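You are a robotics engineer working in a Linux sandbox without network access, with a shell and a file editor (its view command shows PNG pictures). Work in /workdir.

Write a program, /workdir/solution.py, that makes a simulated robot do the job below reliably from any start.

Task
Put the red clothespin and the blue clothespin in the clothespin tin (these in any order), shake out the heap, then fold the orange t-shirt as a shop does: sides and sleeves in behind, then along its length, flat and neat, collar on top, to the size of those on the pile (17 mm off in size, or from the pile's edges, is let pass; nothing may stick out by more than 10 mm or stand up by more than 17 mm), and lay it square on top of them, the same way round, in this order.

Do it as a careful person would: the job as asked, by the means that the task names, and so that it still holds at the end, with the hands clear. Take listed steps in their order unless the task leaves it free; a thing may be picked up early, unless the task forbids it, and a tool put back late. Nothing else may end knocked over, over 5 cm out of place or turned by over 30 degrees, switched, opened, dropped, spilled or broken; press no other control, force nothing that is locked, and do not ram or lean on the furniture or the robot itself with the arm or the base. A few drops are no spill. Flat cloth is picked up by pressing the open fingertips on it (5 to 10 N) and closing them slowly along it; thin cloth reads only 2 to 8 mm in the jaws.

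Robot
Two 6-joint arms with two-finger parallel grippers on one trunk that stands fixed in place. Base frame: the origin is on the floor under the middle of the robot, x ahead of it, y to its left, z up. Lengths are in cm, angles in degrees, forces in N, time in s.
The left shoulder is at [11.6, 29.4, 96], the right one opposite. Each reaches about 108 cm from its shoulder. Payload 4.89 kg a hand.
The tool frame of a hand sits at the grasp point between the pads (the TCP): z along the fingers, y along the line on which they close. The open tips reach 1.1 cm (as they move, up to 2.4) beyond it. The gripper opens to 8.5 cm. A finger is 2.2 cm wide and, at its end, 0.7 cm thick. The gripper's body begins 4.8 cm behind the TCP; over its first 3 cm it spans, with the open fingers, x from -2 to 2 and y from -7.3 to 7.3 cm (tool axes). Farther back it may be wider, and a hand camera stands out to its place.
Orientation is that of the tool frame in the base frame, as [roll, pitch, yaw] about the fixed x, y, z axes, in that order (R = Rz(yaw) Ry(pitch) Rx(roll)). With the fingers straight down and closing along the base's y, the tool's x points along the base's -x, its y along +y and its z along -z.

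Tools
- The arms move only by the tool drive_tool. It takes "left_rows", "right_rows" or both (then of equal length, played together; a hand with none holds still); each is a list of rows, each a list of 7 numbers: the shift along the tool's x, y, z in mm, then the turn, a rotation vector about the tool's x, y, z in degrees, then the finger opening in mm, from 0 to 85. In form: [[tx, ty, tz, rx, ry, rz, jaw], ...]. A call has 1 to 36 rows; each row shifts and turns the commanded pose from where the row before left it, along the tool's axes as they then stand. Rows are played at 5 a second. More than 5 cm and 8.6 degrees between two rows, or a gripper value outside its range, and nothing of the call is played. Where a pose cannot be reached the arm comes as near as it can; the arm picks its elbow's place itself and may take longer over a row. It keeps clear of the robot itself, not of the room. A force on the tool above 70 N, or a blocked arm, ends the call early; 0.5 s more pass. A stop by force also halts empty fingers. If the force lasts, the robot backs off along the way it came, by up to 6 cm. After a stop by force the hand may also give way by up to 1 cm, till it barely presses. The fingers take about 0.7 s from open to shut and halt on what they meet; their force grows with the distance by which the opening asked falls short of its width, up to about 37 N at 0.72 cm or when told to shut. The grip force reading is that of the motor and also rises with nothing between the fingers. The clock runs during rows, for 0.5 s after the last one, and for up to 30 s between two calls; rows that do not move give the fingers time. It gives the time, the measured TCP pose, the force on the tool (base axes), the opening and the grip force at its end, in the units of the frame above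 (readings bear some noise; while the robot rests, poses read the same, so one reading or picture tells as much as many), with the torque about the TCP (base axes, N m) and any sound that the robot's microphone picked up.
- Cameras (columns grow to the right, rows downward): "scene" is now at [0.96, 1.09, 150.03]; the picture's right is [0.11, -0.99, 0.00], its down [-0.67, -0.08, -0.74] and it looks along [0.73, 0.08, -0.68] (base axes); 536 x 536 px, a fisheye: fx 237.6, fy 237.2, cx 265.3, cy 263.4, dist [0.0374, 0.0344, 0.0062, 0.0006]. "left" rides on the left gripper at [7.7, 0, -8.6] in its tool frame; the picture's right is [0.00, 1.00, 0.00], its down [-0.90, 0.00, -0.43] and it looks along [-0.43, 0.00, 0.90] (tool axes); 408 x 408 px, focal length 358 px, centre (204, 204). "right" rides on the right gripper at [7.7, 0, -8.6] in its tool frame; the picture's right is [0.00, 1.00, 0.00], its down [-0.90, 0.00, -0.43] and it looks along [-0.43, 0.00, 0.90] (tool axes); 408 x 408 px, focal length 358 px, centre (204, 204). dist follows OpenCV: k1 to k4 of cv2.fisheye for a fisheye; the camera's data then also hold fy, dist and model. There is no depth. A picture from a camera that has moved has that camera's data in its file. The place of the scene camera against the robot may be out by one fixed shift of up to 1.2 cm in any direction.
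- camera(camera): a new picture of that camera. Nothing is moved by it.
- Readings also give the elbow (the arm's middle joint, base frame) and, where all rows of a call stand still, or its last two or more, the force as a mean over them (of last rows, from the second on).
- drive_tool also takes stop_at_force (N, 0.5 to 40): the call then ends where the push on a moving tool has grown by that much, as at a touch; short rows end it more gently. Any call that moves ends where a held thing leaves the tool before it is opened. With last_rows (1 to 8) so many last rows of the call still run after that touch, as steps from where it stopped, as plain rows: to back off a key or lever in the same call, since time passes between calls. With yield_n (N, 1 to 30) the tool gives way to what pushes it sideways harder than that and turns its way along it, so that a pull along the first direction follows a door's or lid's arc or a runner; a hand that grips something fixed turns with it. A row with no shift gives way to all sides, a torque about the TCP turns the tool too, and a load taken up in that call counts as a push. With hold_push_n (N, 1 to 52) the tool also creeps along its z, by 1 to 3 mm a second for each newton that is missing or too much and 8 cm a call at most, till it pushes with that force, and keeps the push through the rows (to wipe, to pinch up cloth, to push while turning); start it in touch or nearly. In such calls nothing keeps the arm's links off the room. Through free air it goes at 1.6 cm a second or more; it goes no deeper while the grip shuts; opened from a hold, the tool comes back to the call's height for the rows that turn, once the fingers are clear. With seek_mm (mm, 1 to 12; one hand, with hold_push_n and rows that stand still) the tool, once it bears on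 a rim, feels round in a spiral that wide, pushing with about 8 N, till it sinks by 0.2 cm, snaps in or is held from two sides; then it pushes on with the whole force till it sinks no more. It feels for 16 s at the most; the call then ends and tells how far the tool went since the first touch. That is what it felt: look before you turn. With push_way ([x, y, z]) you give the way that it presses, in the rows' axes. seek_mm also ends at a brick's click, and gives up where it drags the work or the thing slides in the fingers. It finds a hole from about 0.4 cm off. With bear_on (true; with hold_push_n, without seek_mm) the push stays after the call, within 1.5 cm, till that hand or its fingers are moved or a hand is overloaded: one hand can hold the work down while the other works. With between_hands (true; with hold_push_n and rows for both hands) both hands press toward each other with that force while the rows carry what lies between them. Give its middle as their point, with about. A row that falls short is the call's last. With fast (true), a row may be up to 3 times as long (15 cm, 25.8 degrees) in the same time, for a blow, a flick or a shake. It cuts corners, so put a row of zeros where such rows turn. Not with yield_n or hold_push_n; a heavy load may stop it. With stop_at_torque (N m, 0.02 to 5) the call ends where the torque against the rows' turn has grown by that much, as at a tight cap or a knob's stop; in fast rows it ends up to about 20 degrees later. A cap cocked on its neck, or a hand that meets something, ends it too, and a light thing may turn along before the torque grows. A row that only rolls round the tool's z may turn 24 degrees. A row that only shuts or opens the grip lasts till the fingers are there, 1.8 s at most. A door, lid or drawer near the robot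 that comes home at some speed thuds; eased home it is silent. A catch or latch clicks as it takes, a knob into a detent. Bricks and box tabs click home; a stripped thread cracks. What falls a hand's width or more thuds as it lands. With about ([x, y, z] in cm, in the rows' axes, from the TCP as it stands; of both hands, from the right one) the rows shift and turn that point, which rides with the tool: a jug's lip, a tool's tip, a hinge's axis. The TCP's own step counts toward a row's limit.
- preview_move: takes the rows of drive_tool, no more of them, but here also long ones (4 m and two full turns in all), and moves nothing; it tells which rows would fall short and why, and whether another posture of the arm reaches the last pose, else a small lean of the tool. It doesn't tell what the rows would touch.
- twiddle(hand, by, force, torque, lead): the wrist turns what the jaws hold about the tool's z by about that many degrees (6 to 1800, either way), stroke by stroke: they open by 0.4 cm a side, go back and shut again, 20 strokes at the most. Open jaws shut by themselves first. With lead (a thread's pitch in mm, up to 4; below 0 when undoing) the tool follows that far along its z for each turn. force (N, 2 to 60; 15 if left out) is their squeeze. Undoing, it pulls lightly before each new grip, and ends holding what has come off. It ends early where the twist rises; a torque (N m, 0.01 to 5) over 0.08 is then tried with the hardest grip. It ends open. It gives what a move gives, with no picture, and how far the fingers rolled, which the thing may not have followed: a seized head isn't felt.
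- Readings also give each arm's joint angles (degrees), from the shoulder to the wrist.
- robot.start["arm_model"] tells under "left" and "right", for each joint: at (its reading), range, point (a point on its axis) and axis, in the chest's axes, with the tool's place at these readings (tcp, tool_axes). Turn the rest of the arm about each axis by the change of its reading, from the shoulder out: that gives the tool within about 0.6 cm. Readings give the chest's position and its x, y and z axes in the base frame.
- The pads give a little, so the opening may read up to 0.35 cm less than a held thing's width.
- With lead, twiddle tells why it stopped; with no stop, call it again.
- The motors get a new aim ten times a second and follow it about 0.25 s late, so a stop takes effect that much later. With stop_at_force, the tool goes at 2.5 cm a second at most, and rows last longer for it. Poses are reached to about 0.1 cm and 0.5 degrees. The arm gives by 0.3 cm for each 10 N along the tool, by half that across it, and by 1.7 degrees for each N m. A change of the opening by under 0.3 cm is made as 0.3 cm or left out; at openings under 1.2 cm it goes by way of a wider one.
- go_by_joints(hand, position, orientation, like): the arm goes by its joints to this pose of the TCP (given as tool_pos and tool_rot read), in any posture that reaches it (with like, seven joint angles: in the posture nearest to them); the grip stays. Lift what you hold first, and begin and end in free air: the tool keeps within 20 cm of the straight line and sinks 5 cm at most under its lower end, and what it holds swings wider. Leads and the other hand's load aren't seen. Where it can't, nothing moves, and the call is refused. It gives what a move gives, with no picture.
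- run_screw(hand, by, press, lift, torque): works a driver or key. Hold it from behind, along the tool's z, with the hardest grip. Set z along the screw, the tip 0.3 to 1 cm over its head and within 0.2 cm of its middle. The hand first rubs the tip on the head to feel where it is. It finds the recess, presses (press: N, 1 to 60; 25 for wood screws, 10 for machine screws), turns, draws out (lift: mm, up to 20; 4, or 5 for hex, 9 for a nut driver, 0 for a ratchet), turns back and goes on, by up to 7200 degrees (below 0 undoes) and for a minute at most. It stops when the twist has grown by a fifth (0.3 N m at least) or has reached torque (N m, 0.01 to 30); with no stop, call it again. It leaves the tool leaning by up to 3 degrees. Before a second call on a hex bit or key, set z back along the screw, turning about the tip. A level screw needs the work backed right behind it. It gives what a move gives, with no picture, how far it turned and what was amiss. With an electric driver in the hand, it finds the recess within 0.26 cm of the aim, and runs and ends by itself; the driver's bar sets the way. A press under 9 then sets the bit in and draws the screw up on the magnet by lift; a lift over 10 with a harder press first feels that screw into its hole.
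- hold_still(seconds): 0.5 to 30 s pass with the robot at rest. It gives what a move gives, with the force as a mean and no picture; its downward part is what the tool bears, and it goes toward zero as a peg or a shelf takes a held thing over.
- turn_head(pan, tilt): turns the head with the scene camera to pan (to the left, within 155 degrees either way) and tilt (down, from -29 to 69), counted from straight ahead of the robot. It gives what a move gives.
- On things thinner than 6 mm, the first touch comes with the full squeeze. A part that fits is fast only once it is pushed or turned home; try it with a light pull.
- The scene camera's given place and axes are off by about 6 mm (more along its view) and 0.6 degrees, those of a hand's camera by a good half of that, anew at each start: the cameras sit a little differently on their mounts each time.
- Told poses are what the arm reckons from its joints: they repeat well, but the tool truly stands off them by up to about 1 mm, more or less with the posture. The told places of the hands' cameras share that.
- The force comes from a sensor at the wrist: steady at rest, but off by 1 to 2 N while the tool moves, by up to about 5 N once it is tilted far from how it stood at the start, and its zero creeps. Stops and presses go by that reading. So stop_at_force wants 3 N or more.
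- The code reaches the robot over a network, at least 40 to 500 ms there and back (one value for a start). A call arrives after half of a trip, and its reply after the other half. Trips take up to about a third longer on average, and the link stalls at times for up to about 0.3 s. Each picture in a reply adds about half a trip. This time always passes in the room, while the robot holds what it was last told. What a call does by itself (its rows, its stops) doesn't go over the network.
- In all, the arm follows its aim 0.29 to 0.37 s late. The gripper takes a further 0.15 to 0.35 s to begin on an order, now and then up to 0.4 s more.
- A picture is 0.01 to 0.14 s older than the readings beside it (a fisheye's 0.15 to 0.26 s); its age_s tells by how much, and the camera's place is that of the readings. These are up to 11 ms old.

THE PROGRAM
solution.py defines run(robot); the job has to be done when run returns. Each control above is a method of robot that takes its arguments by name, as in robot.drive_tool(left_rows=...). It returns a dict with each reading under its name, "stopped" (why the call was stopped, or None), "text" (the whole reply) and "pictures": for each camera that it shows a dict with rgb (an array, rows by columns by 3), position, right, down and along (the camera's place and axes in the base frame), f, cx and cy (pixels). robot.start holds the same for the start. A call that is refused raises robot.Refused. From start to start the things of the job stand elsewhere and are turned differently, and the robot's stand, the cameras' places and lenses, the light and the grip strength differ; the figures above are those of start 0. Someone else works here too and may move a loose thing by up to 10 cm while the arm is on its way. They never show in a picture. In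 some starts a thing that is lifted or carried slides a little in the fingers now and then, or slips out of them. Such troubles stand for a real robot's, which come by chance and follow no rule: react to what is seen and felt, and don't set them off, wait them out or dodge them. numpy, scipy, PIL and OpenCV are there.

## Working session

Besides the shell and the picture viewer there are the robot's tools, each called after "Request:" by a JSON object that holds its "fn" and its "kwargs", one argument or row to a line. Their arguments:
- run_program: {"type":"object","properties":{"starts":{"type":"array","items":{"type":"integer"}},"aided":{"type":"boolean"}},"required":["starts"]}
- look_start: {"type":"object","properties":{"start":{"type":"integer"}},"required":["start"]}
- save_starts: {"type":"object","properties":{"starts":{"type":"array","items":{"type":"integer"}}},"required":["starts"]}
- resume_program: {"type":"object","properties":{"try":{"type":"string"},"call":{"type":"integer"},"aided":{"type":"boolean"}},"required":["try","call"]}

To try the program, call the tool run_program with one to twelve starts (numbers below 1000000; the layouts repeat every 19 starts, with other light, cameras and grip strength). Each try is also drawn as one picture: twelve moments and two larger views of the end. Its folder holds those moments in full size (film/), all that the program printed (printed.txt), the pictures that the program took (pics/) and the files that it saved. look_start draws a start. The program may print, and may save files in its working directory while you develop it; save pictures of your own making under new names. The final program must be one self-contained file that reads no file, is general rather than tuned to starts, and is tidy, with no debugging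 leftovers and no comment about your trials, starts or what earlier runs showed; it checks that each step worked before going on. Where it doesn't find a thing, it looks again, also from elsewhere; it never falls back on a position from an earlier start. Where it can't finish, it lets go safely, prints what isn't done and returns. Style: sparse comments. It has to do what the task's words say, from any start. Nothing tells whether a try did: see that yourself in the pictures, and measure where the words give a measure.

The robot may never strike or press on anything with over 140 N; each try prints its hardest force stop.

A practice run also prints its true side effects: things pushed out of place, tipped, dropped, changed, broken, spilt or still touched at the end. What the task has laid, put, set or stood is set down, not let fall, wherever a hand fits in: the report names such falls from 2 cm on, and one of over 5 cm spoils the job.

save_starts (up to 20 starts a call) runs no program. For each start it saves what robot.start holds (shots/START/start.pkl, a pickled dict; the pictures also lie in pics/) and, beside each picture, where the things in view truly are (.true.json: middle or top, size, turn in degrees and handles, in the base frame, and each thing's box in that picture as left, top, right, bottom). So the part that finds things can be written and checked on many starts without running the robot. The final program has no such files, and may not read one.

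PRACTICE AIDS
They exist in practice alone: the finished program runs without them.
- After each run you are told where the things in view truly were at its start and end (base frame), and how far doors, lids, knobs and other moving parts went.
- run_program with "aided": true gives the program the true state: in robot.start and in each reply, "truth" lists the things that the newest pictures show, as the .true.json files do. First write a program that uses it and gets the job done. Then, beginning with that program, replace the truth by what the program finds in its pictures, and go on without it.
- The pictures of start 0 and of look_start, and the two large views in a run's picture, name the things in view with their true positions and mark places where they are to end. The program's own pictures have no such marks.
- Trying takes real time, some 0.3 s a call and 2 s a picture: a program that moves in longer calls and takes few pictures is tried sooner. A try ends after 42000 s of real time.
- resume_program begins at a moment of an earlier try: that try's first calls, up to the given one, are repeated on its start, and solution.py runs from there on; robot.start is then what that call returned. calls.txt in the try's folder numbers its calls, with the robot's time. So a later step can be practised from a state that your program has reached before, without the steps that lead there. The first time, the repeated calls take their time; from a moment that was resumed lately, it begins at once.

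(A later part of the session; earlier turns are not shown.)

```bash
cd /workdir/dev; cat src/30_hands.py src/40_unfold.py
```

```text
MAX_YAW = 150.0
PINCH_FORCE = 5.5
LEAN_STEPS = sorted((10.0 * np.array(step) for step in itertools.product(range(-9, 10), repeat=2)), key=np.linalg.norm)


def heel(rot):
    """From the lowest edge of the fingertips to their middle."""
    return 1.1 * rot[:, 0] * np.clip(rot[2, 0] / 0.15, -1, 1)


def yaw_of(rot):
    return attitude(rot)[2]


def lean_of(rot):
    """The way in which the tips lean, as long as the lean in degrees."""
    return unit(rot[:2, 2]) * np.degrees(np.arccos(np.clip(-rot[2, 2], -1, 1)))


class Hands(Rig):
    """What the hands can do with cloth."""

    def leaning(self, hand, tip, yaw, least=0):
        """A waypoint at this yaw that leans outward just enough to reach the place."""
        arm = self.arms[hand]
        for lean in range(least, 76, 5):
            rot = fingers_down(np.clip(yaw, -MAX_YAW + 15, MAX_YAW - 15), lean, heading(tip[:2] - arm.foot))
            if arm.reaches(tip + [1.5, 0, 1], rot):
                break
        return tip, rot

    def survey(self, middle=(78, 10), height=46, level=0.3):
        """The shirt as both hand cameras see it, from either side."""
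        x = min(middle[0], 70 + 0.7 * (46 - height))
        y = np.clip(middle[1], -10, 22)
        self.travel({h: (*self.leaning(h, above((x, y + SIDE[h] * max(0.45 * height, 15)), height), -90 * SIDE[h]), 85) for h in HANDS})
        sight = Sight([self.look(h) for h in HANDS], level)
        show(self, sight)  #dbg
        return sight

    def pinch_poses(self, hand, xy, closing, yaw=0.0, tips=None):
        """Poses with both fingertips level on the place, each with its cost.

        The best closes along the given heading, is near the given yaw and leans its tips along `tips`.
        """
        arm, choices = self.arms[hand], []
        out = xy - arm.foot
        for off in range(-180, 180, 15):
            turned = wrap(closing - 90 + off)
            wanted = 0 if tips is None else tips @ way(turned)
            for lean in range(-48, 49, 8):
                if abs(turned) <= MAX_YAW and np.linalg.norm(out) < 94 + 0.45 * lean * (way(turned) @ unit(out)):
                    cost = 0.7 * abs(lean - wanted) + 0.6 * abs(wrap(off, 180)) + 0.3 * max(abs(turned - yaw) - 45, 0)
                    choices.append((cost, turned, lean))
        for cost, turned, lean in sorted(choices):
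            rot = fingers_down(turned, lean)
            tip = above(xy) + heel(rot)
            balls = arm.balls(tip, rot)
            if balls is not None and arm.reaches(tip + 7 * UP, rot):
                yield cost, (tip, rot), balls

    def pinch_plans(self, grips):
        """Poses for the grips at which the arms keep off each other, best first."""
        choices = [list(itertools.islice(self.pinch_poses(h, *grip), 60 if len(grips) > 1 else 1)) for h, grip in grips.items()]
        for chosen in sorted(itertools.product(*choices), key=lambda pair: sum(c[0] for c in pair)):
            if len(chosen) == 1 or gap(chosen[0][2], chosen[1][2]) > 4:
                yield {h: c[1] for h, c in zip(grips, chosen)}

    def plan_pinch(self, grips):
        return next(self.pinch_plans(grips), None)

    def leans(self, hand, tip, yaw, wanted):
        """Poses at a place that the arm reaches, the nearest to the wanted lean of the tips first."""
        arm = self.arms[hand]
        for off in LEAN_STEPS:
            lean = np.linalg.norm(wanted + off)
            rot = fingers_down(yaw, lean, heading(wanted + off)) if lean < 67 else None
            if rot is not None and np.linalg.norm(tip[:2] - 26 * rot[:2, 2] - arm.foot) < 95:
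                balls = arm.balls(tip, rot)
                if balls is not None and arm.reaches(tip + [0.4, 0, 1], rot):
                    yield off @ off, (tip, rot), balls

    def plan_pair(self, wishes):
        """Poses of both hands as near to their wishes (place, yaw, lean) as the arms allow, or None."""
        for count in (2, 25):
            choices = [list(itertools.islice(self.leans(h, *wishes[h]), count)) for h in HANDS]
            for left, right in sorted(itertools.product(*choices), key=lambda pair: pair[0][0] + pair[1][0]):
                if gap(left[2], right[2]) > 4.5:
                    return {"left": left[1], "right": right[1]}
        return None

    def plan_route(self, poses, wishes):
        """Clear routes from the poses through a row of wishes for each hand, or None."""
        routes = {h: [] for h in HANDS}
        for pair in zip(wishes["left"], wishes["right"]):
            found = self.plan_pair(dict(zip(HANDS, pair)))
            if found is None:
                return None
            for hand in HANDS:
                routes[hand].append(found[hand])
        return routes if self.clear(routes, poses, 2.5) else None

    def pressed(self, hand, force):
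        """Where to command a hand that touches the table so that it presses with this force."""
        return self.tip(hand) + self.give(hand) + UP * np.clip((self.force(hand)[2] - force) * GIVE, -0.35, 0.6)

    def stroke(self, places, openings, still=(0, 0), thickness=0):
        """Runs the jaws through the openings, one a row; the finger that lies toward `still` stays in place.

        The slight sway keeps the rows from waiting for the fingers.
        """
        tracks = {}
        for hand, tip in places.items():
            rot = self.pose(hand)[1]
            follow = np.r_[rot[:2, 1] * np.clip(2 * rot[:2, 1] @ still, -1, 1), -abs(rot[2, 1])] / 20
            before = np.maximum([self.jaw[hand], *openings], thickness)
            tracks[hand] = [(tip + 0.04 * (-1) ** i * rot[:, 0] + (before[0] - before[i]) * follow, rot, jaw) for i, jaw in enumerate(openings)]
        self.play(tracks)

    def hover(self, poses, opening):
        """Brings the hands over their places; a hand that has none, and holds nothing, makes way."""
        goals = {h: (*self.lifted(h, *pose), opening) for h, pose in poses.items()}
        if any(self.holds(h) for h in HANDS):
            self.move({h: [goal] for h, goal in goals.items()})
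        else:
            self.travel({h: goals.get(h, self.rest(h)) for h in HANDS})

    def pinch(self, poses, opening=26, still=(0, 0)):
        """Presses the open fingertips on the cloth and closes them along it."""
        self.hover(poses, opening)
        self.move({h: [(tip + z * UP,) for z in (4.2, 1.5, 0.4, 0)] for h, (tip, _) in poses.items()})
        self.stroke({h: self.pressed(h, PINCH_FORCE) for h in poses}, opening * np.array([1, 0.78, 0.56, 0, 0, 0]), still)

    def let_go(self, hands, smooth=True):
        """Opens the fingertips on the cloth, which undoes the pinch, and lifts them off it."""
        if smooth:
            self.move({h: [(above(self.tip(h), heel(self.pose(h)[1])[2] + 0.1),)] for h in hands}, step=0.6)
            self.stroke({h: self.pressed(h, 3) for h in hands}, (0, 14, 22, 30, 30))
        else:
            self.stroke({h: self.tip(h) for h in hands}, (22, 22))

    def carry(self, routes, **options):
        """Moves what the hands hold, and makes sure that they still do."""
        stopped = self.move(routes, **options)
        if not all(self.holds(h) for h in routes):
            raise Trouble("the cloth is not in the fingers")
        if stopped and "stop_at_force" not in options:
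            raise Trouble(stopped)

    def pull_taut(self):
        """Draws the hands apart until the cloth is straight between them; gives their distance."""
        line = self.tip("left") - self.tip("right")
        room = (56 - np.linalg.norm(line)) / 2
        self.carry({h: [(self.tip(h) + SIDE[h] * room * unit(line),)] for h in HANDS}, step=0.5, stop_at_force=3)
        return np.linalg.norm(self.tip("left") - self.tip("right")) - V.get("slack", 1.0)

    def shake(self, places):
        swings = [np.array([-3.0, 0, -2.0]) * k for k in (0, 2, 2, 0, 0, 2, 2, 0, 0)]
        self.play({h: [(tip + swing, self.pose(h)[1], 0) for swing in swings] for h, tip in places.items()}, fast=True)


def show(rig, sight, pose=None, marks=(), text=""):  #dbg
    im = np.clip(sight.rgb, 0, 255).astype(np.uint8); px = lambda xy: np.round(sight.grid.cells(np.asarray(xy)[..., :2])[..., ::-1]).astype(np.int32)  #dbg
    if pose is not None:  #dbg
        for p, d in zip(px(placed(SEAM, pose)), sight.misfit(pose)[0]): cv2.circle(im, tuple(map(int, p)), 1, (0, 255, 0) if d < 1 else (255, 0, 255), -1)  #dbg
    for xy, closing, *_ in marks: cv2.polylines(im, [px([xy + 1.4 * way(closing), xy - 1.4 * way(closing)])], 0, (0, 255, 255), 2)  #dbg
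    cv2.putText(im, "%.0fs A%.0f %s" % (rig.now["t"], sight.area, text), (130, 75), 0, 0.55, (255, 255, 0), 1)  #dbg
    cv2.imwrite("top_%03d.png" % rig.shots, im[55:, 20:420, ::-1] if sight.middle[1] > -8 else im[55:, 190:, ::-1]); print("SIGHT", rig.shots, round(sight.area), sight.whole, text, flush=True)  #dbg


FLAT = np.array([74.0, -10.5, 90.0])
TOP_EDGE = unit(SHOULDER - CUFF)


def on_side(point, side):
    return np.asarray(point) * [1, side]


def inset(sight, xy, depth):
    """The place nearest to xy that lies so deep inside the cloth's edge."""
    inner = sight.grid.xy[np.abs(sight.depth - depth) < 0.15]
    inner = inner[inner[:, 0] > TABLE[0] + 1.8]
    return inner[np.argmin(np.linalg.norm(inner - xy, axis=1))]


def tip_grip(sight, tip):
    """A pinch across a tip of the cloth."""
    inward = unit(sight.points[np.linalg.norm(sight.points - tip, axis=1) < 5].mean(0) - tip)
    return inset(sight, tip + 1.8 * inward, 1.2), heading(inward) + 90


def side_grips(sight, pose, side):
    """Pinches on one side of the shirt: the left hand's at the sleeve's end, the right hand's at the hem."""
    edge = on_side(local(sight.edge, pose), side)
    grips = {}
    for hand, corner, along, outward in (("left", CUFF, TOP_EDGE, (0.1, 1)), ("right", HEM, np.array([1.0, 0]), (-0.8, 0.6))):
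        found = edge[np.argmin(np.linalg.norm(edge - corner - 5 * np.array(outward), axis=1))]
        xy = inset(sight, placed(on_side(found + (V.get("along", 2.0) if hand == "left" else 2.0) * along, side), pose), V.get("inset", 1.4))
        grips[hand] = (xy, pose[2] + heading(on_side(along, side)) + 90)
    return grips


def lay_in_line(hands, hand, height):
    """Lets the shirt hang from one hand and lays it along the table's edge, lowest point first."""
    yaw = yaw_of(hands.pose(hand)[1])
    start, end = ((72, -8), (68, 47)) if hand == "left" else ((70, 28), (66, -12))
    top = hands.leaning(hand, above(start, height), yaw)
    routes, idle = {hand: [(hands.tip(hand) + 4 * UP,), top]}, OTHER[hand]
    if not hands.clear(routes, margin=8):
        hands.move({idle: [(hands.tip(idle) + 4 * UP,), hands.rest(idle)]})
    hands.carry(routes)
    hands.shake({hand: top[0]})
    hands.carry({hand: [hands.leaning(hand, above(end, 2), yaw)]})
    hands.let_go([hand], smooth=False)


def take_two(hands, grips):
    """Pinches with both hands; gives their yaws once the line between them runs across the robot."""
    line = grips["left"][0] - grips["right"][0]
    twist = wrap(90 - heading(line))
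    wishes = {h: (*grips[h], -60 * SIDE[h] - twist) for h in HANDS}
    poses = hands.plan_pinch(wishes) if abs(twist) < 125 else None
    if poses:
        hands.pinch(poses, V.get("opening", 26))
    else:
        poses = {h: (hands.plan_pinch({h: wishes[h]}) or {}).get(h) for h in HANDS}
        if None in poses.values():
            raise Trouble("the t-shirt is out of reach")
        hands.travel({"left": hands.rest("left")})
        hands.pinch({"right": poses["right"]})
        radius = max(0.9 * np.linalg.norm(line), 27)
        arc = [grips["left"][0] - radius * way(heading(line) + share * twist) for share in (0.25, 0.5, 0.75, 1)]
        yaw = yaw_of(poses["right"][1])
        hands.carry({"right": [(hands.tip("right") + 6 * UP,)] + [hands.leaning("right", above((np.clip(x, 55, 95), y), 9), yaw) for x, y in arc]})
        hands.pinch({"left": poses["left"]}, opening=36)
    return {h: yaw_of(poses[h][1]) + twist for h in HANDS}


def hang_from_two(hands, yaws, x, height, tilt=0.0):
    """Lifts the shirt by both hands, pulls it straight and shakes it; gives the distance of the hands."""
    line = hands.tip("left") - hands.tip("right")
    span, middle = np.linalg.norm(line), (hands.tip("left") + hands.tip("right"))[:2] / 2
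    start = {h: yaw_of(hands.pose(h)[1]) for h in HANDS}

    def at(hand, share, apart):
        level, rise = way(share * tilt)
        arm = SIDE[hand] * apart / 2 * np.r_[level * way(heading(line) + share * wrap(90 - heading(line))), rise]
        return above(middle + share * ((x, 7) - middle), 4 + share * (height - 4)) + arm

    routes = {h: [(hands.tip(h) + 4 * UP,)] for h in HANDS}
    for h in HANDS:
        routes[h] += [hands.leaning(h, at(h, u, span), start[h] + u * (yaws[h] - start[h])) for u in (0.33, 0.67)]
        routes[h].append((at(h, 1, span), hands.leaning(h, at(h, 1, span) + [2, 0, 2], yaws[h])[1]))
    hands.carry(routes)
    span = hands.pull_taut()
    print("SPAN", span)  #dbg
    hands.shake({h: at(h, 1, span - 0.5) for h in HANDS})
    hands.look("scene")  #dbg
    return span


def spread(hands, grips):
    """Shakes the shirt out between both hands and lays it toward the robot."""
    yaws = take_two(hands, grips)
    span = hang_from_two(hands, yaws, 96, 36)
    hands.carry({h: [hands.leaning(h, above((62, 10 + SIDE[h] * span / 2), 1.5), yaws[h])] for h in HANDS})
    hands.let_go(HANDS, smooth=False)


def lay_sideways(hands, grips, side):
    """Shakes the shirt out by one side and lays it face down, collar to the left."""
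    yaws = take_two(hands, grips)
    tilt = V.get("tilt", 15)
    span = hang_from_two(hands, yaws, *((90, 45) if side > 0 else (48, 42)), tilt)
    length, lead = span * way(tilt)
    routes = {}
    for h, y, ahead in (("left", FLAT[1] + 2 + length, lead), ("right", FLAT[1] + 2, 0)):
        x = FLAT[0] - side * (15 + ahead)
        if side > 0:
            path = [(FLAT[0] + 28, 42 + ahead), (FLAT[0] + 17, 33 + ahead), (x + ahead, 1 + ahead), (x, 1)]
        else:
            path = [(50, 4 + ahead), (60 + ahead, 3), (x - 3, 3), (x, 1)]
        routes[h] = [hands.leaning(h, above((along, y), height), yaws[h] + tilt * side) for along, height in path]
    hands.carry(routes, step=4.8)
    hands.let_go(HANDS, smooth=side < 0 and V.get("smooth", True))


def matched(sight, pose, start, end, side):
    """The share of a stretch of the pattern's outline that the cloth's edge follows."""
    distance = sight.misfit(pose)[0]
    points = on_side(SEAM, side)
    between = np.linalg.norm(points - start, axis=1) + np.linalg.norm(points - end, axis=1) < np.linalg.norm(end - start) + 0.3
    return np.mean(distance[between] < 1.3)


def open_sides(sight, fits):
    """Sides of the shirt that can be told by a flat sleeve or by the hem, as (pose, side), best first."""
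    sides = []
    for score, pose in fits[:6]:
        beyond = sight.beyond(pose)
        hem = min(matched(sight, pose, on_side(HEM, -1), HEM, 1), max(matched(sight, pose, HEM, HEM + (12, 0), side) for side in (1, -1)))
        for side in (1, -1):
            cuff, top = matched(sight, pose, CUFF_LOW, CUFF, side), matched(sight, pose, CUFF, COLLAR_BASE, side)
            corner, pit, sleeve = sight.grid.read(sight.depth, placed(on_side([HEM, ARMPIT + (-4.5, 1.5), CUFF], side), pose))
            by_sleeve = min(cuff, top) > 0.35 and score + 20 * (cuff + top) > 64 and corner > -10 and pit < -0.6 and beyond < 60
            by_hem = hem > 0.78 and score > max(28, fits[0][0] - 4) and beyond < 110 and sleeve > -10
            by_body = score > max(48, fits[0][0] - 1) and sight.area > 0.72 * PATTERN_AREA
            print("   side", round(score), pose.round(), side, "cuff %.2f top %.2f hem %.2f corner %.1f pit %.1f sleeve %.1f beyond %.0f" % (cuff, top, hem, corner, pit, sleeve, beyond), by_sleeve, by_hem, by_body) if cuff + top > 0.8 or hem > 0.7 or score == fits[0][0] else 0  #dbg
            if by_sleeve or by_hem or by_body:
                sides.append((score + 20 * (cuff + top + by_sleeve) + (corner + sleeve) / 2, pose, side))
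    return [(pose, side) for _, pose, side in sorted(sides, key=lambda entry: -entry[0])]


def face_up(sight):
    return len(sight.ink) * sight.grid.cell ** 2 > 1.0


def lies_ready(sight, pose, leeway):
    """Whether the shirt lies flat and face down with its collar to the left; the near sleeve may hang."""
    outline = placed(SEAM, pose)
    misses = np.abs(sight.grid.read(sight.depth, outline))
    at_neck = misses[(SEAM[:, 0] > SHOULDER[0]) & (np.abs(SEAM[:, 1]) < 11)].max()
    all_round = misses[outline[:, 0] > TABLE[0] + 1].mean()
    print("   ready?", pose.round(1), "neck %.1f mean %.2f" % (at_neck, all_round), face_up(sight))  #dbg
    placed_well = abs(wrap(pose[2] - FLAT[2])) < 20 and np.abs(placed((20, 0), pose) - placed((20, 0), FLAT)).max() < 7
    return placed_well and not face_up(sight) and at_neck < 1.5 * leeway and all_round < leeway


def tips_of(sight):
    """The corners of the outline's hull."""
    return cv2.approxPolyDP(cv2.convexHull(sight.edge.astype(np.float32)), 1.5, True)[:, 0].astype(float)


def farthest(some, others):
    """The two points that lie farthest apart, the left one first."""
    return sorted(max(itertools.product(some, others), key=lambda pair: np.linalg.norm(pair[0] - pair[1])), key=lambda xy: -xy[1])


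def put_down(hands):
    """Lays whatever the hands still hold on the table and opens them."""
    holding = [h for h in HANDS if hands.holds(h)]
    if len(holding) == 1:
        with contextlib.suppress(Trouble):
            return lay_in_line(hands, holding[0], 52 if holding[0] == "left" else 42)
    if holding:
        middle = np.mean([hands.tip(h)[:2] for h in holding], 0)
        hands.move({h: [hands.leaning(h, above(hands.tip(h)[:2] - middle + (84, 8), z), yaw_of(hands.pose(h)[1])) for z in (12, 3)] for h in holding})
        hands.let_go(holding, smooth=False)


def shake_out(hands):
    """Works the shirt open until it lies ready for folding; gives its sight and pose.

    Hung from any point, its lowest point is a corner. Hung from two corners, it shows a whole side.
    """
    middle, held, moves = (80, 6), [], []
    for _ in range(V.get("rounds", 20)):
        sight = hands.survey(middle)
        if not sight.whole:
            sight = hands.survey(sight.middle)
        fits = sight.fits() if sight.area > 0.4 * PATTERN_AREA else []
        if moves[-1:] == ["side"]:
            fits = sorted(((score + 8 * (abs(wrap(pose[2] - FLAT[2])) < 25), pose) for score, pose in fits), key=lambda fit: -fit[0])
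        if fits and lies_ready(sight, fits[0][1], 1 + V.get("leeway", 0.25) * max(moves.count("side") - 1, 0)):
            return sight, fits[0][1]
        if time.time() - T0 > V.get("wall", 1e9): break  #dbg
        sides = [(pose, side, side_grips(sight, pose, side)) for pose, side in open_sides(sight, fits)]
        sides = [entry for entry in sides if all(hands.plan_pinch({h: grip}) for h, grip in entry[2].items())]
        tips = tips_of(sight)
        fresh = [tip for tip in tips if all(np.linalg.norm(tip - xy) > 10 for xy in held)] or list(tips)
        ends = farthest(fresh, fresh)
        across = moves[-1:] != ["line"] and float(np.linalg.norm(ends[0] - ends[1])) > 29
        ends = ends if across else farthest(fresh, tips)
        grips = {h: tip_grip(sight, end) for h, end in zip(HANDS, ends)}
        wide = (across or np.linalg.norm(ends[0] - ends[1]) > 34) and all(hands.plan_pinch({h: grips[h]}) for h in HANDS)
        try:
            if sides and moves[-4:] != ["side"] * 4:
                pose, side, grips = sides[0]
                moves.append("side")
                show(hands, sight, pose, grips.values(), "side %d up %d" % (side, face_up(sight)))  #dbg
                lay_sideways(hands, grips, -side if face_up(sight) else side)
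            elif wide and len(moves) > 1 and moves[-2 - across:] != ["spread"] * (2 + across):
                moves.append("spread")
                show(hands, sight, None, grips.values(), "spread")  #dbg
                spread(hands, grips)
            else:
                origin = held or [sight.middle]
                fresh.sort(key=lambda tip: -min(np.linalg.norm(tip - xy) for xy in origin))
                grips = next(filter(hands.plan_pinch, ({h: tip_grip(sight, tip)} for h in HANDS for tip in fresh)), None)
                if grips is None:
                    break
                moves.append("line")
                show(hands, sight, None, grips.values(), "line")  #dbg
                hands.pinch(hands.plan_pinch(grips), opening=V.get("opening", 26))
                hand = next(iter(grips))
                lay_in_line(hands, hand, 54 if hand == "left" else 42)
            held = [hands.tip(h)[:2] for h in grips]
        except Trouble as trouble:
            print("Taking hold anew:", trouble)
            put_down(hands)
            held = []
        middle = (70, 22) if moves[-1] == "line" else (78, 10)
    raise Trouble("the t-shirt did not come to lie open")
```

```bash
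cd /workdir/dev; cat src/50_fold.py src/60_stack.py e5.py devmain.py build.py
```

```text
STRIP_X = 83.0
FOLD_OPENING = 22.0
SIZE_LIMIT = 1.4


def fold_over(hands, grips, shifts, crease, inward, level, loop):
    """Pinches an edge with both hands, draws it out by the shifts and lays it over the crease.

    The fingers let go at the height `level`; `loop` is the length that the bend takes up.
    """
    for poses in itertools.islice(hands.pinch_plans(grips), 0, 120, 8):
        wishes, pinched = {}, {}
        for hand, (tip, rot) in poses.items():
            follow = V.get("fold_opening", FOLD_OPENING) / 20 * rot[:, 1] * np.clip(2 * rot[:2, 1] @ inward, -1, 1)
            start = grips[hand][0] + follow[:2] + shifts[hand]
            reach = (crease - start) @ inward - loop / 2
            arc = [way(angle) for angle in (0, 50, 90, 130, 180)]
            shares = [(1 - cos) / 2 for cos, _ in arc]
            heights = [max(1 + share * (level - 1), min(0.7 * reach, 9) * sin) for share, (_, sin) in zip(shares, arc)]
            places = [tip + follow + UP] + [above(start + 2 * share * reach * inward, z) for share, z in zip(shares, heights)]
            places += [places[-1] + np.r_[run * inward, rise] for run, rise in ((3, 0.3), (3.5, 5))]
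            leans = [lean_of(rot) + share * (-V.get("fold_lean", 35) * inward - lean_of(rot)) for share in [0, *shares, 1, 1]]
            wishes[hand] = [(place, yaw_of(rot), lean) for place, lean in zip(places, leans)]
            pinched[hand] = (tip + follow, rot)
        routes = hands.plan_route(pinched, wishes)
        if routes:
            break
    else:
        raise Trouble("the fold is out of reach")
    print("FOLD", {h: [(p.round(1).tolist(), lean_of(r).round().tolist(), round(yaw_of(r))) for p, r in routes[h]] for h in HANDS})  #dbg
    hands.pinch(poses, V.get("fold_opening", FOLD_OPENING), inward)
    for deeper in (0.4, 0.8):
        missed = {h: (tip + deeper * np.r_[inward, 0], rot) for h, (tip, rot) in poses.items() if not hands.holds(h)}
        if missed:
            hands.pinch(missed, FOLD_OPENING + 6, inward)
    if not all(hands.holds(h) for h in HANDS):
        hands.let_go(HANDS, smooth=False)
        raise Trouble("the cloth is not in the fingers")
    hands.carry({h: routes[h][:-2] for h in HANDS}, step=3)
    hands.look("left"); hands.look("right")  #dbg
    hands.move({h: [(hands.tip(h) + np.r_[run * inward, 0], None, 18) for run in (0.1, 0.2, 0.6)] + routes[h][-2:] for h in HANDS}, step=2.5)


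def corner_near(sight, pose, corner, outward):
    """Where the cloth has the pattern's corner, in the pose's axes."""
    edge = local(sight.edge, pose)
    return edge[np.argmin(np.linalg.norm(edge - corner - 5 * unit(outward), axis=1))]


def fold_side(hands, sight, pose, side, strip, width, drag=0.0):
    """Folds one side in, with its sleeve, along the edge of the strip that is to be left."""
    inward, grips, shifts = -side * square_to(way(strip[2])), {}, {}
    depth = V.get("fold_inset", 1.4)
    for hand, corner, outward, within in (("left", CUFF, (0.1, 1), (-0.3, -depth - 0.7)), ("right", HEM, (-1, 1), (1.5, -depth))):
        found = corner_near(sight, pose, on_side(corner, side), on_side(outward, side))
        due = placed(on_side(corner, side), pose)
        short = (due - placed(found, pose)) * (due[0] > TABLE[0] + 0.5)
        grips[hand] = (inset(sight, placed(found + on_side(within, side), pose), depth), heading(inward), -90 * SIDE[hand])
        shifts[hand] = short * np.clip(np.linalg.norm(short) - 0.8, 0, 1) - drag * inward
        print("   corner", hand, found.round(1))  #dbg
    show(hands, sight, pose, grips.values(), "fold %d" % side)  #dbg
    fold_over(hands, grips, shifts, placed((20, side * width / 2), strip), inward, 2.0 + 0.2 * side, 0.8)


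def along_edge(sight, pose, side, offset):
    """The pose moved so that a folded side runs `offset` from its middle."""
    slope, across = side_line(sight.edge, pose, side, 4, 37)
    pose = np.r_[placed((0, across), pose), pose[2] + np.degrees(np.arctan(slope))]
    return np.r_[placed((0, -side * offset), pose), pose[2]]


def fold_sides(hands, sight, pose, width):
    """Folds both sides in; gives the heading of the strip that is left."""
    drag = max(STRIP_X - placed((25, 0), pose)[0], 0)
    strip = np.r_[placed((0, -drag), pose), pose[2]]
    fold_side(hands, sight, pose, -1, strip, width, drag)
    sight = hands.survey((80, 10))
    pose = sight.refined(strip)
    strip = along_edge(sight, pose, -1, width / 2)
    off = local(placed([(0, 0), (COLLAR[0], 0)], strip), pose)[:, 1]
    print("FAR EDGE off", off.round(1).tolist(), pose.round(1))  #dbg
    if np.abs(off).max() > V.get("limit", 2.5):
        raise Trouble("the first side lies askew")
    fold_side(hands, sight, pose, 1, strip, width)
    return strip[2]


def fold_length(hands, angle, length, width):
    """Lays the hem over onto the shoulders; gives the pose of the packet (middle of the fold, heading to the collar)."""
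    sight = hands.survey((80, 10), 38, 0.5)
    strip, long, wide = squared(sight.edge, angle)
    print("STRIP", strip.round(1), long, wide, [np.round(side_line(sight.edge, strip, s, 4, 37), 3) for s in (1, -1)])  #dbg
    if abs(wide - width) > V.get("limit", SIZE_LIMIT + 0.8):
        raise Trouble("the sides are not folded to size")
    strip[:2] = placed((long - COLLAR[0], 0), strip)
    grips, shifts = {}, {}
    for hand, side in zip(HANDS, (-1, 1)):
        found = corner_near(sight, strip, (0, side * wide / 2), (-1, side))
        xy = inset(sight, placed(found + (1.5, -1.5 * side), strip), V.get("fold_inset", 1.4))
        grips[hand] = (xy, strip[2] - side * V.get("hem_closing", 40), -45 * side)
        shifts[hand] = -max(found[0] - 0.6, 0) * way(strip[2])
    show(hands, sight, strip, grips.values(), "length")  #dbg
    fold_over(hands, grips, shifts, placed((COLLAR[0] - length, 0), strip), way(strip[2]), 3.0, 1.6)
    sight = hands.survey((80, 20), 34, 0.7)
    packet, long, wide = squared(sight.edge, strip[2])
    show(hands, sight, None, (), "packet %.1f x %.1f" % (long, wide))  #dbg
    if max(abs(long - length), abs(wide - width)) > V.get("limit", SIZE_LIMIT + 0.5):
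        raise Trouble("the t-shirt is not folded to size")
    return sight, packet, long, wide


BOARD = np.array([28.0, 24.0])
LAYING_Y = -17.0
TAKE_OPENING = 36.0
BITE = 2.7


def look_down(hands, xy, aside=0.0):
    """A picture from the right hand's camera over a place on the pile."""
    tip = above(xy + (0, aside), 33) + [min(82 - xy[0], 1), 0, 0]
    tip, rot = next(hands.leans("right", tip, 0, np.array([-20.0, 0])))[1]
    hands.travel({"right": (tip, rot, 85)})
    return hands.look("right")


def see_pile(hands, middle=None):
    """The pose (middle, heading to the collar), length and width of the pile's top shirt, from right above it."""
    for _ in range(4):
        if middle is None:
            pose, length, _ = search(hands, find_pile, "pile", ["right"])
            middle = placed((length / 2, 0), pose)
        found, aimed, middle = find_pile(look_down(hands, middle)), middle, None
        if found is not None:
            pose, length, width = found
            middle = placed((length / 2, 0), pose)
            if np.linalg.norm(middle - aimed) < 3 and 14 < width < length < 30:
                print("PILE", middle.round(2), round(pose[2], 1), round(length, 1), round(width, 1), hands.truth.get("folded blue t-shirt"))  #dbg
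                return np.r_[middle, pose[2]], length, width
    raise Trouble("the pile is not where it seemed")


def push_board(hands, board, goal):
    """Slides the pile's board to a pose, with two fingertips at the edge that faces away from it."""
    shift = local(goal[:2], board)
    ahead = np.sign(shift) * (np.abs(shift) == np.abs(shift).max())
    contact = np.clip(-shift * abs(ahead @ BOARD) / 2 / (ahead @ shift), -7, 7) * (ahead == 0) - ahead * (BOARD / 2 + 1.1)
    start, end = placed(contact - 1.6 * ahead, board), placed(contact, goal)
    yaw = wrap(board[2] + heading(ahead))
    yaw = yaw if abs(yaw) < MAX_YAW - 15 else wrap(yaw + 180)
    lean = max((lean_of(hands.leaning("right", above(xy), yaw)[1]) @ way(yaw) for xy in (start, end)), key=abs)
    rots = [fingers_down(yaw + turned, lean) for turned in (0, np.clip(wrap(goal[2] - board[2]), -abs(ahead @ shift), abs(ahead @ shift)))]
    level = heel(rots[0])[2] - 0.35
    hands.travel({"right": (above(start, 10), rots[0], 60), "left": hands.rest("left")})
    hands.go("right", above(start, level), step=0.5, stop_at_force=6)
    if hands.tip("right")[2] < TABLE_Z + level + 0.45:
        hands.go("right", above(placed(contact, board), level), step=1)
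        hands.go("right", above(end, level), rots[1], step=1.5)
    back = hands.tip("right")[:2] - 2 * unit(end - start)
    hands.move({"right": [(above(back, 1),), (above(back, 12),)]})


def on_fold(middle, facing, half, pitch, splays):
    """Poses of both hands on the packet's fold; the tips pitch toward where its face looks, and splay toward each other."""
    frame = turn(UP, facing) @ turn([0, -1, 0], pitch)
    return {h: (middle + SIDE[h] * half * frame[:, 1], frame @ fingers_down(-90 * SIDE[h], splay)) for h, splay in zip(HANDS, splays)}


def plan_take(hands, packet, half):
    """Poses from which the outer fingers slide along the table into the packet's fold, and their splays."""
    opening = V.get("take", TAKE_OPENING)
    middle = above(placed((opening / 20 - 0.8, 0), packet))
    for splays in ((left, apart - left) for apart in (30, 33, 36, 27) for left in range(6, -18, -2)):
        poses = on_fold(middle, packet[2] - 180, half, -V.get("take_lean", 22), splays)
        poses = {h: (tip + heel(rot) / 2 + (heel(rot)[2] / 2 + abs(rot[2, 1]) * (opening / 20 + 0.7)) * UP, rot) for h, (tip, rot) in poses.items()}
        if hands.clear({h: [(tip + (0.3, 0, -0.5),), (tip + 8 * UP,)] for h, (tip, _) in poses.items()}, poses, 3.2):
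            return poses, np.array(splays, float)
    raise Trouble("the folded t-shirt is out of reach")


def laying_route(packet, pile, long, half, splays, pitch, tuck):
    """Waypoints from the packet's place to over the pile, and on until it lies there."""
    end, droop = placed((BITE - long / 2, 0), pile), pitch / 22
    over, height = placed((long / 2 - droop + V.get("beyond", 1.0), 0), pile), PILE_HEIGHT + long - BITE - droop / 2
    start, facing = placed((long / 2, 0), packet), packet[2] - 180
    steps = [on_fold(above(placed((BITE + 1, 0), packet), 4), facing, half, -20, splays), on_fold(above(start, long - 4), facing + 4, half, 0, splays)]
    for share in (0.35, 0.7, 1):
        middle = above(start + share * (over - start), height + 3 - 1.5 * share)
        steps.append(on_fold(middle, facing + share * (pile[2] - facing), half, np.sqrt(share) * pitch, splays + tuck))
    for ahead, up in ((1, 1), (0.7, 0.8), (0.3, 0.45), (0.05, 0.15), (0, 0)):
        middle = above(end + ahead * (over - end), PILE_HEIGHT + 1.8 + up * (height - PILE_HEIGHT - 1.8))
        steps.append(on_fold(middle, pile[2], half, pitch + (1 - up) * (60 - pitch), splays + tuck))
    return {h: [step[h] for step in steps] for h in HANDS}


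def lay_on_pile(hands, packet, long, wide, pile):
    """Lets the packet hang from its fold, and draws it onto the pile collar first, so that it turns face up."""
    half, opening = wide / 2 - V.get("within", 4.0), V.get("take", TAKE_OPENING)
    poses, splays = plan_take(hands, packet, half)
    for more in range(8):
        routes = laying_route(packet, pile, long, half, splays, V.get("pitch", 40) + 4 * more, V.get("tuck", 4) + 2 * more)
        if hands.clear(routes, poses, 2.5):
            break
    else:
        raise Trouble("the pile is out of reach")
    print("LAY", more, splays, {h: [(p.round(1).tolist(), lean_of(r).round().tolist(), round(yaw_of(r))) for p, r in routes[h]] for h in HANDS})  #dbg
    hands.hover(poses, opening)
    hands.move({h: [(tip + z * UP,) for z in (4.2, 2, 0.8, 0.2)] for h, (tip, _) in poses.items()})
    hands.look("left"); hands.look("right")  #dbg
    hands.stroke({h: hands.pressed(h, 4) for h in HANDS}, opening * np.array([1, 0.85, 0.7, 0.55, 0.4, 0, 0, 0]), way(packet[2]), 11)
    hands.look("left"); hands.look("right")  #dbg
    if not all(hands.holds(h) for h in HANDS):
        hands.let_go(HANDS, smooth=False)
        raise Trouble("the folded t-shirt is not in the fingers")
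    hands.carry({h: routes[h][:5] for h in HANDS}, step=4)
    hands.look("scene"); hands.look("left"); hands.look("right")  #dbg
    hands.carry({h: routes[h][5:] for h in HANDS}, step=2.5)
    hands.look("left"); hands.look("right")  #dbg
    away = [(0, 0.1), (0, 0.3), (0, 0.5), (4.5, 0.8), (7, 5)]
    hands.move({h: [(hands.tip(h) + np.r_[-run * way(pile[2]), rise], None, 10 * hands.width(h) + 14) for run, rise in away] for h in HANDS}, step=2)


def see_stack(hands, pile):
    """The pose (middle, heading to the collar), length and width of the t-shirt on the pile."""
    sight = Sight([look_down(hands, pile[:2], aside) for aside in (4, -4)], PILE_HEIGHT + 0.8)
    laid, long, wide = squared(sight.edge, pile[2])
    show(hands, sight, None, (), "stack %.1f x %.1f" % (long, wide))  #dbg
    return np.r_[placed((long / 2, 0), laid), laid[2]], long, wide


def corners(pose, length, width):
    return placed([(u * length / 2, v * width / 2) for u in (-1, 1) for v in (1, -1)], pose)


def draw_near(hands, pile):
    """Slides the pile to where both hands reach over it; gives its pose there."""
    angle = min(pile[2], 14)
    goal = np.array([np.clip(pile[0] - (LAYING_Y - pile[1]) * np.tan(np.radians(pile[2] + angle) / 2), 76, 82.5), LAYING_Y, angle])
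    for _ in range(4):
        if np.abs(pile - goal)[:2].max() < 2.5:
            break
        push_board(hands, pile, goal)
        pile = see_pile(hands, goal[:2])[0]
    return pile


def stack(hands, packet, long, wide):
    """Lays the folded t-shirt on the pile, and leaves the pile where it stood."""
    home, length, width = see_pile(hands)
    pile = draw_near(hands, home)
    lay_on_pile(hands, packet, long, wide, pile)
    laid, long, wide = see_stack(hands, pile)
    misses = local(corners(laid, long, wide), pile) - corners(np.zeros(3), length, width)
    print("MISSES", misses.round(1).tolist())  #dbg
    offset = np.r_[local(pile[:2], laid), pile[2] - laid[2]]
    for _ in range(4):
        if np.abs(pile - home)[:2].max() < 1.0:
            break
        push_board(hands, pile, home)
        laid = see_stack(hands, home)[0]
        pile = np.r_[placed(offset[:2], laid), laid[2] + offset[2]]
        print("BACK", pile.round(1), home.round(1), hands.truth.get("folded blue t-shirt"))  #dbg
    return np.abs(misses).max()


VARIANTS = [
    dict(within=4), dict(within=5, tuck=0, tilt=8), dict(within=2.5, along=5),
    dict(within=4, take_lean=35, opening=22, hem_closing=0), dict(within=5, tilt=8, along=5, fold_opening=26), dict(within=3, tuck=14, take=44),
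    dict(within=4, pitch=60, hem_closing=70), dict(within=5, take=44, tilt=8, fold_lean=50), dict(within=3, along=4, take_lean=12),
    dict(within=4, opening=22, fold_lean=20), dict(within=5, take_lean=35, tilt=12, along=4), dict(within=4, take=30, fold_opening=26, smooth=False)]


def experiment(robot, k):
    V.update(dict(limit=4.0, leeway=0.5, wall=5200, rounds=10)); V.update(VARIANTS[k % 12]); print(V)
    h = Hands(robot)
    if not getattr(robot, "skip_pins", False):
        calibrate(h)
        try:
            stow_pins(h)
        except Trouble as t:
            print("PINS FAILED", t)
    sight, pose = shake_out(h)
    angle = fold_sides(h, sight, pose, 18.0)
    sight, packet, long, wide = fold_length(h, angle, 22.8, 18.0)
    return stack(h, packet, long, wide)

import sys, traceback
STARTS=[[51.56, 47.58, 108.7], [48.02, 35.55, 104.77], [46.96, 37.92, 108.81], [49.77, 42.37, 105.94], [44.55, 42.95, 105.82], [50.48, 53.3, 101.81], [60.03, 42.79, 105.07], [62.37, 47.93, 101.67], [62.48, 46.49, 103.58], [46.52, 39.58, 101.62], [54.48, 51.62, 110.63], [52.68, 53.24, 102.97], [57.72, 45.57, 107.72], [50.66, 42.48, 109.15], [60.19, 44.39, 104.46], [60.28, 47.09, 107.26], [51.66, 47.24, 103.86], [49.25, 50.39, 108.47], [44.63, 44.69, 105.59]]
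def run(robot):
    real=sys.stdout; sys.stdout=open('log.txt','w',buffering=1)
    k=int(np.argmin(np.linalg.norm(np.array(STARTS)-robot.start['left_tool_pos'],axis=1)))
    try:
        experiment(robot,k)
    except BaseException as e:
        traceback.print_exc(file=sys.stdout); print('EXC',repr(e)[:150],file=real)
    finally:
        sys.stdout.flush(); sys.stdout=real
import sys,glob,pickle,re
# usage: build.py out main.py [rel]
out=sys.argv[1]; files=sorted(glob.glob('/workdir/dev/src/[0-8]*.py'))+[a for a in sys.argv[2:] if a.endswith('.py')]
rel='rel' in sys.argv
s=''.join(open(f).read() for f in files)
if rel:
    s=''.join(l.replace('#rel ','') for l in s.splitlines(True) if not l.rstrip().endswith('#dbg'))
    s=re.sub(r'\n{4,}','\n\n\n',s); s=re.sub(r'\n\n\n(    )',r'\n\n\1',s)
else:
    s+='\nDEV_MODEL='+repr(pickle.load(open('/workdir/shots/0/start.pkl','rb'))['arm_model'])+'\n'
open(out,'w').write(s.rstrip()+'\n'); compile(s,out,'exec')
```

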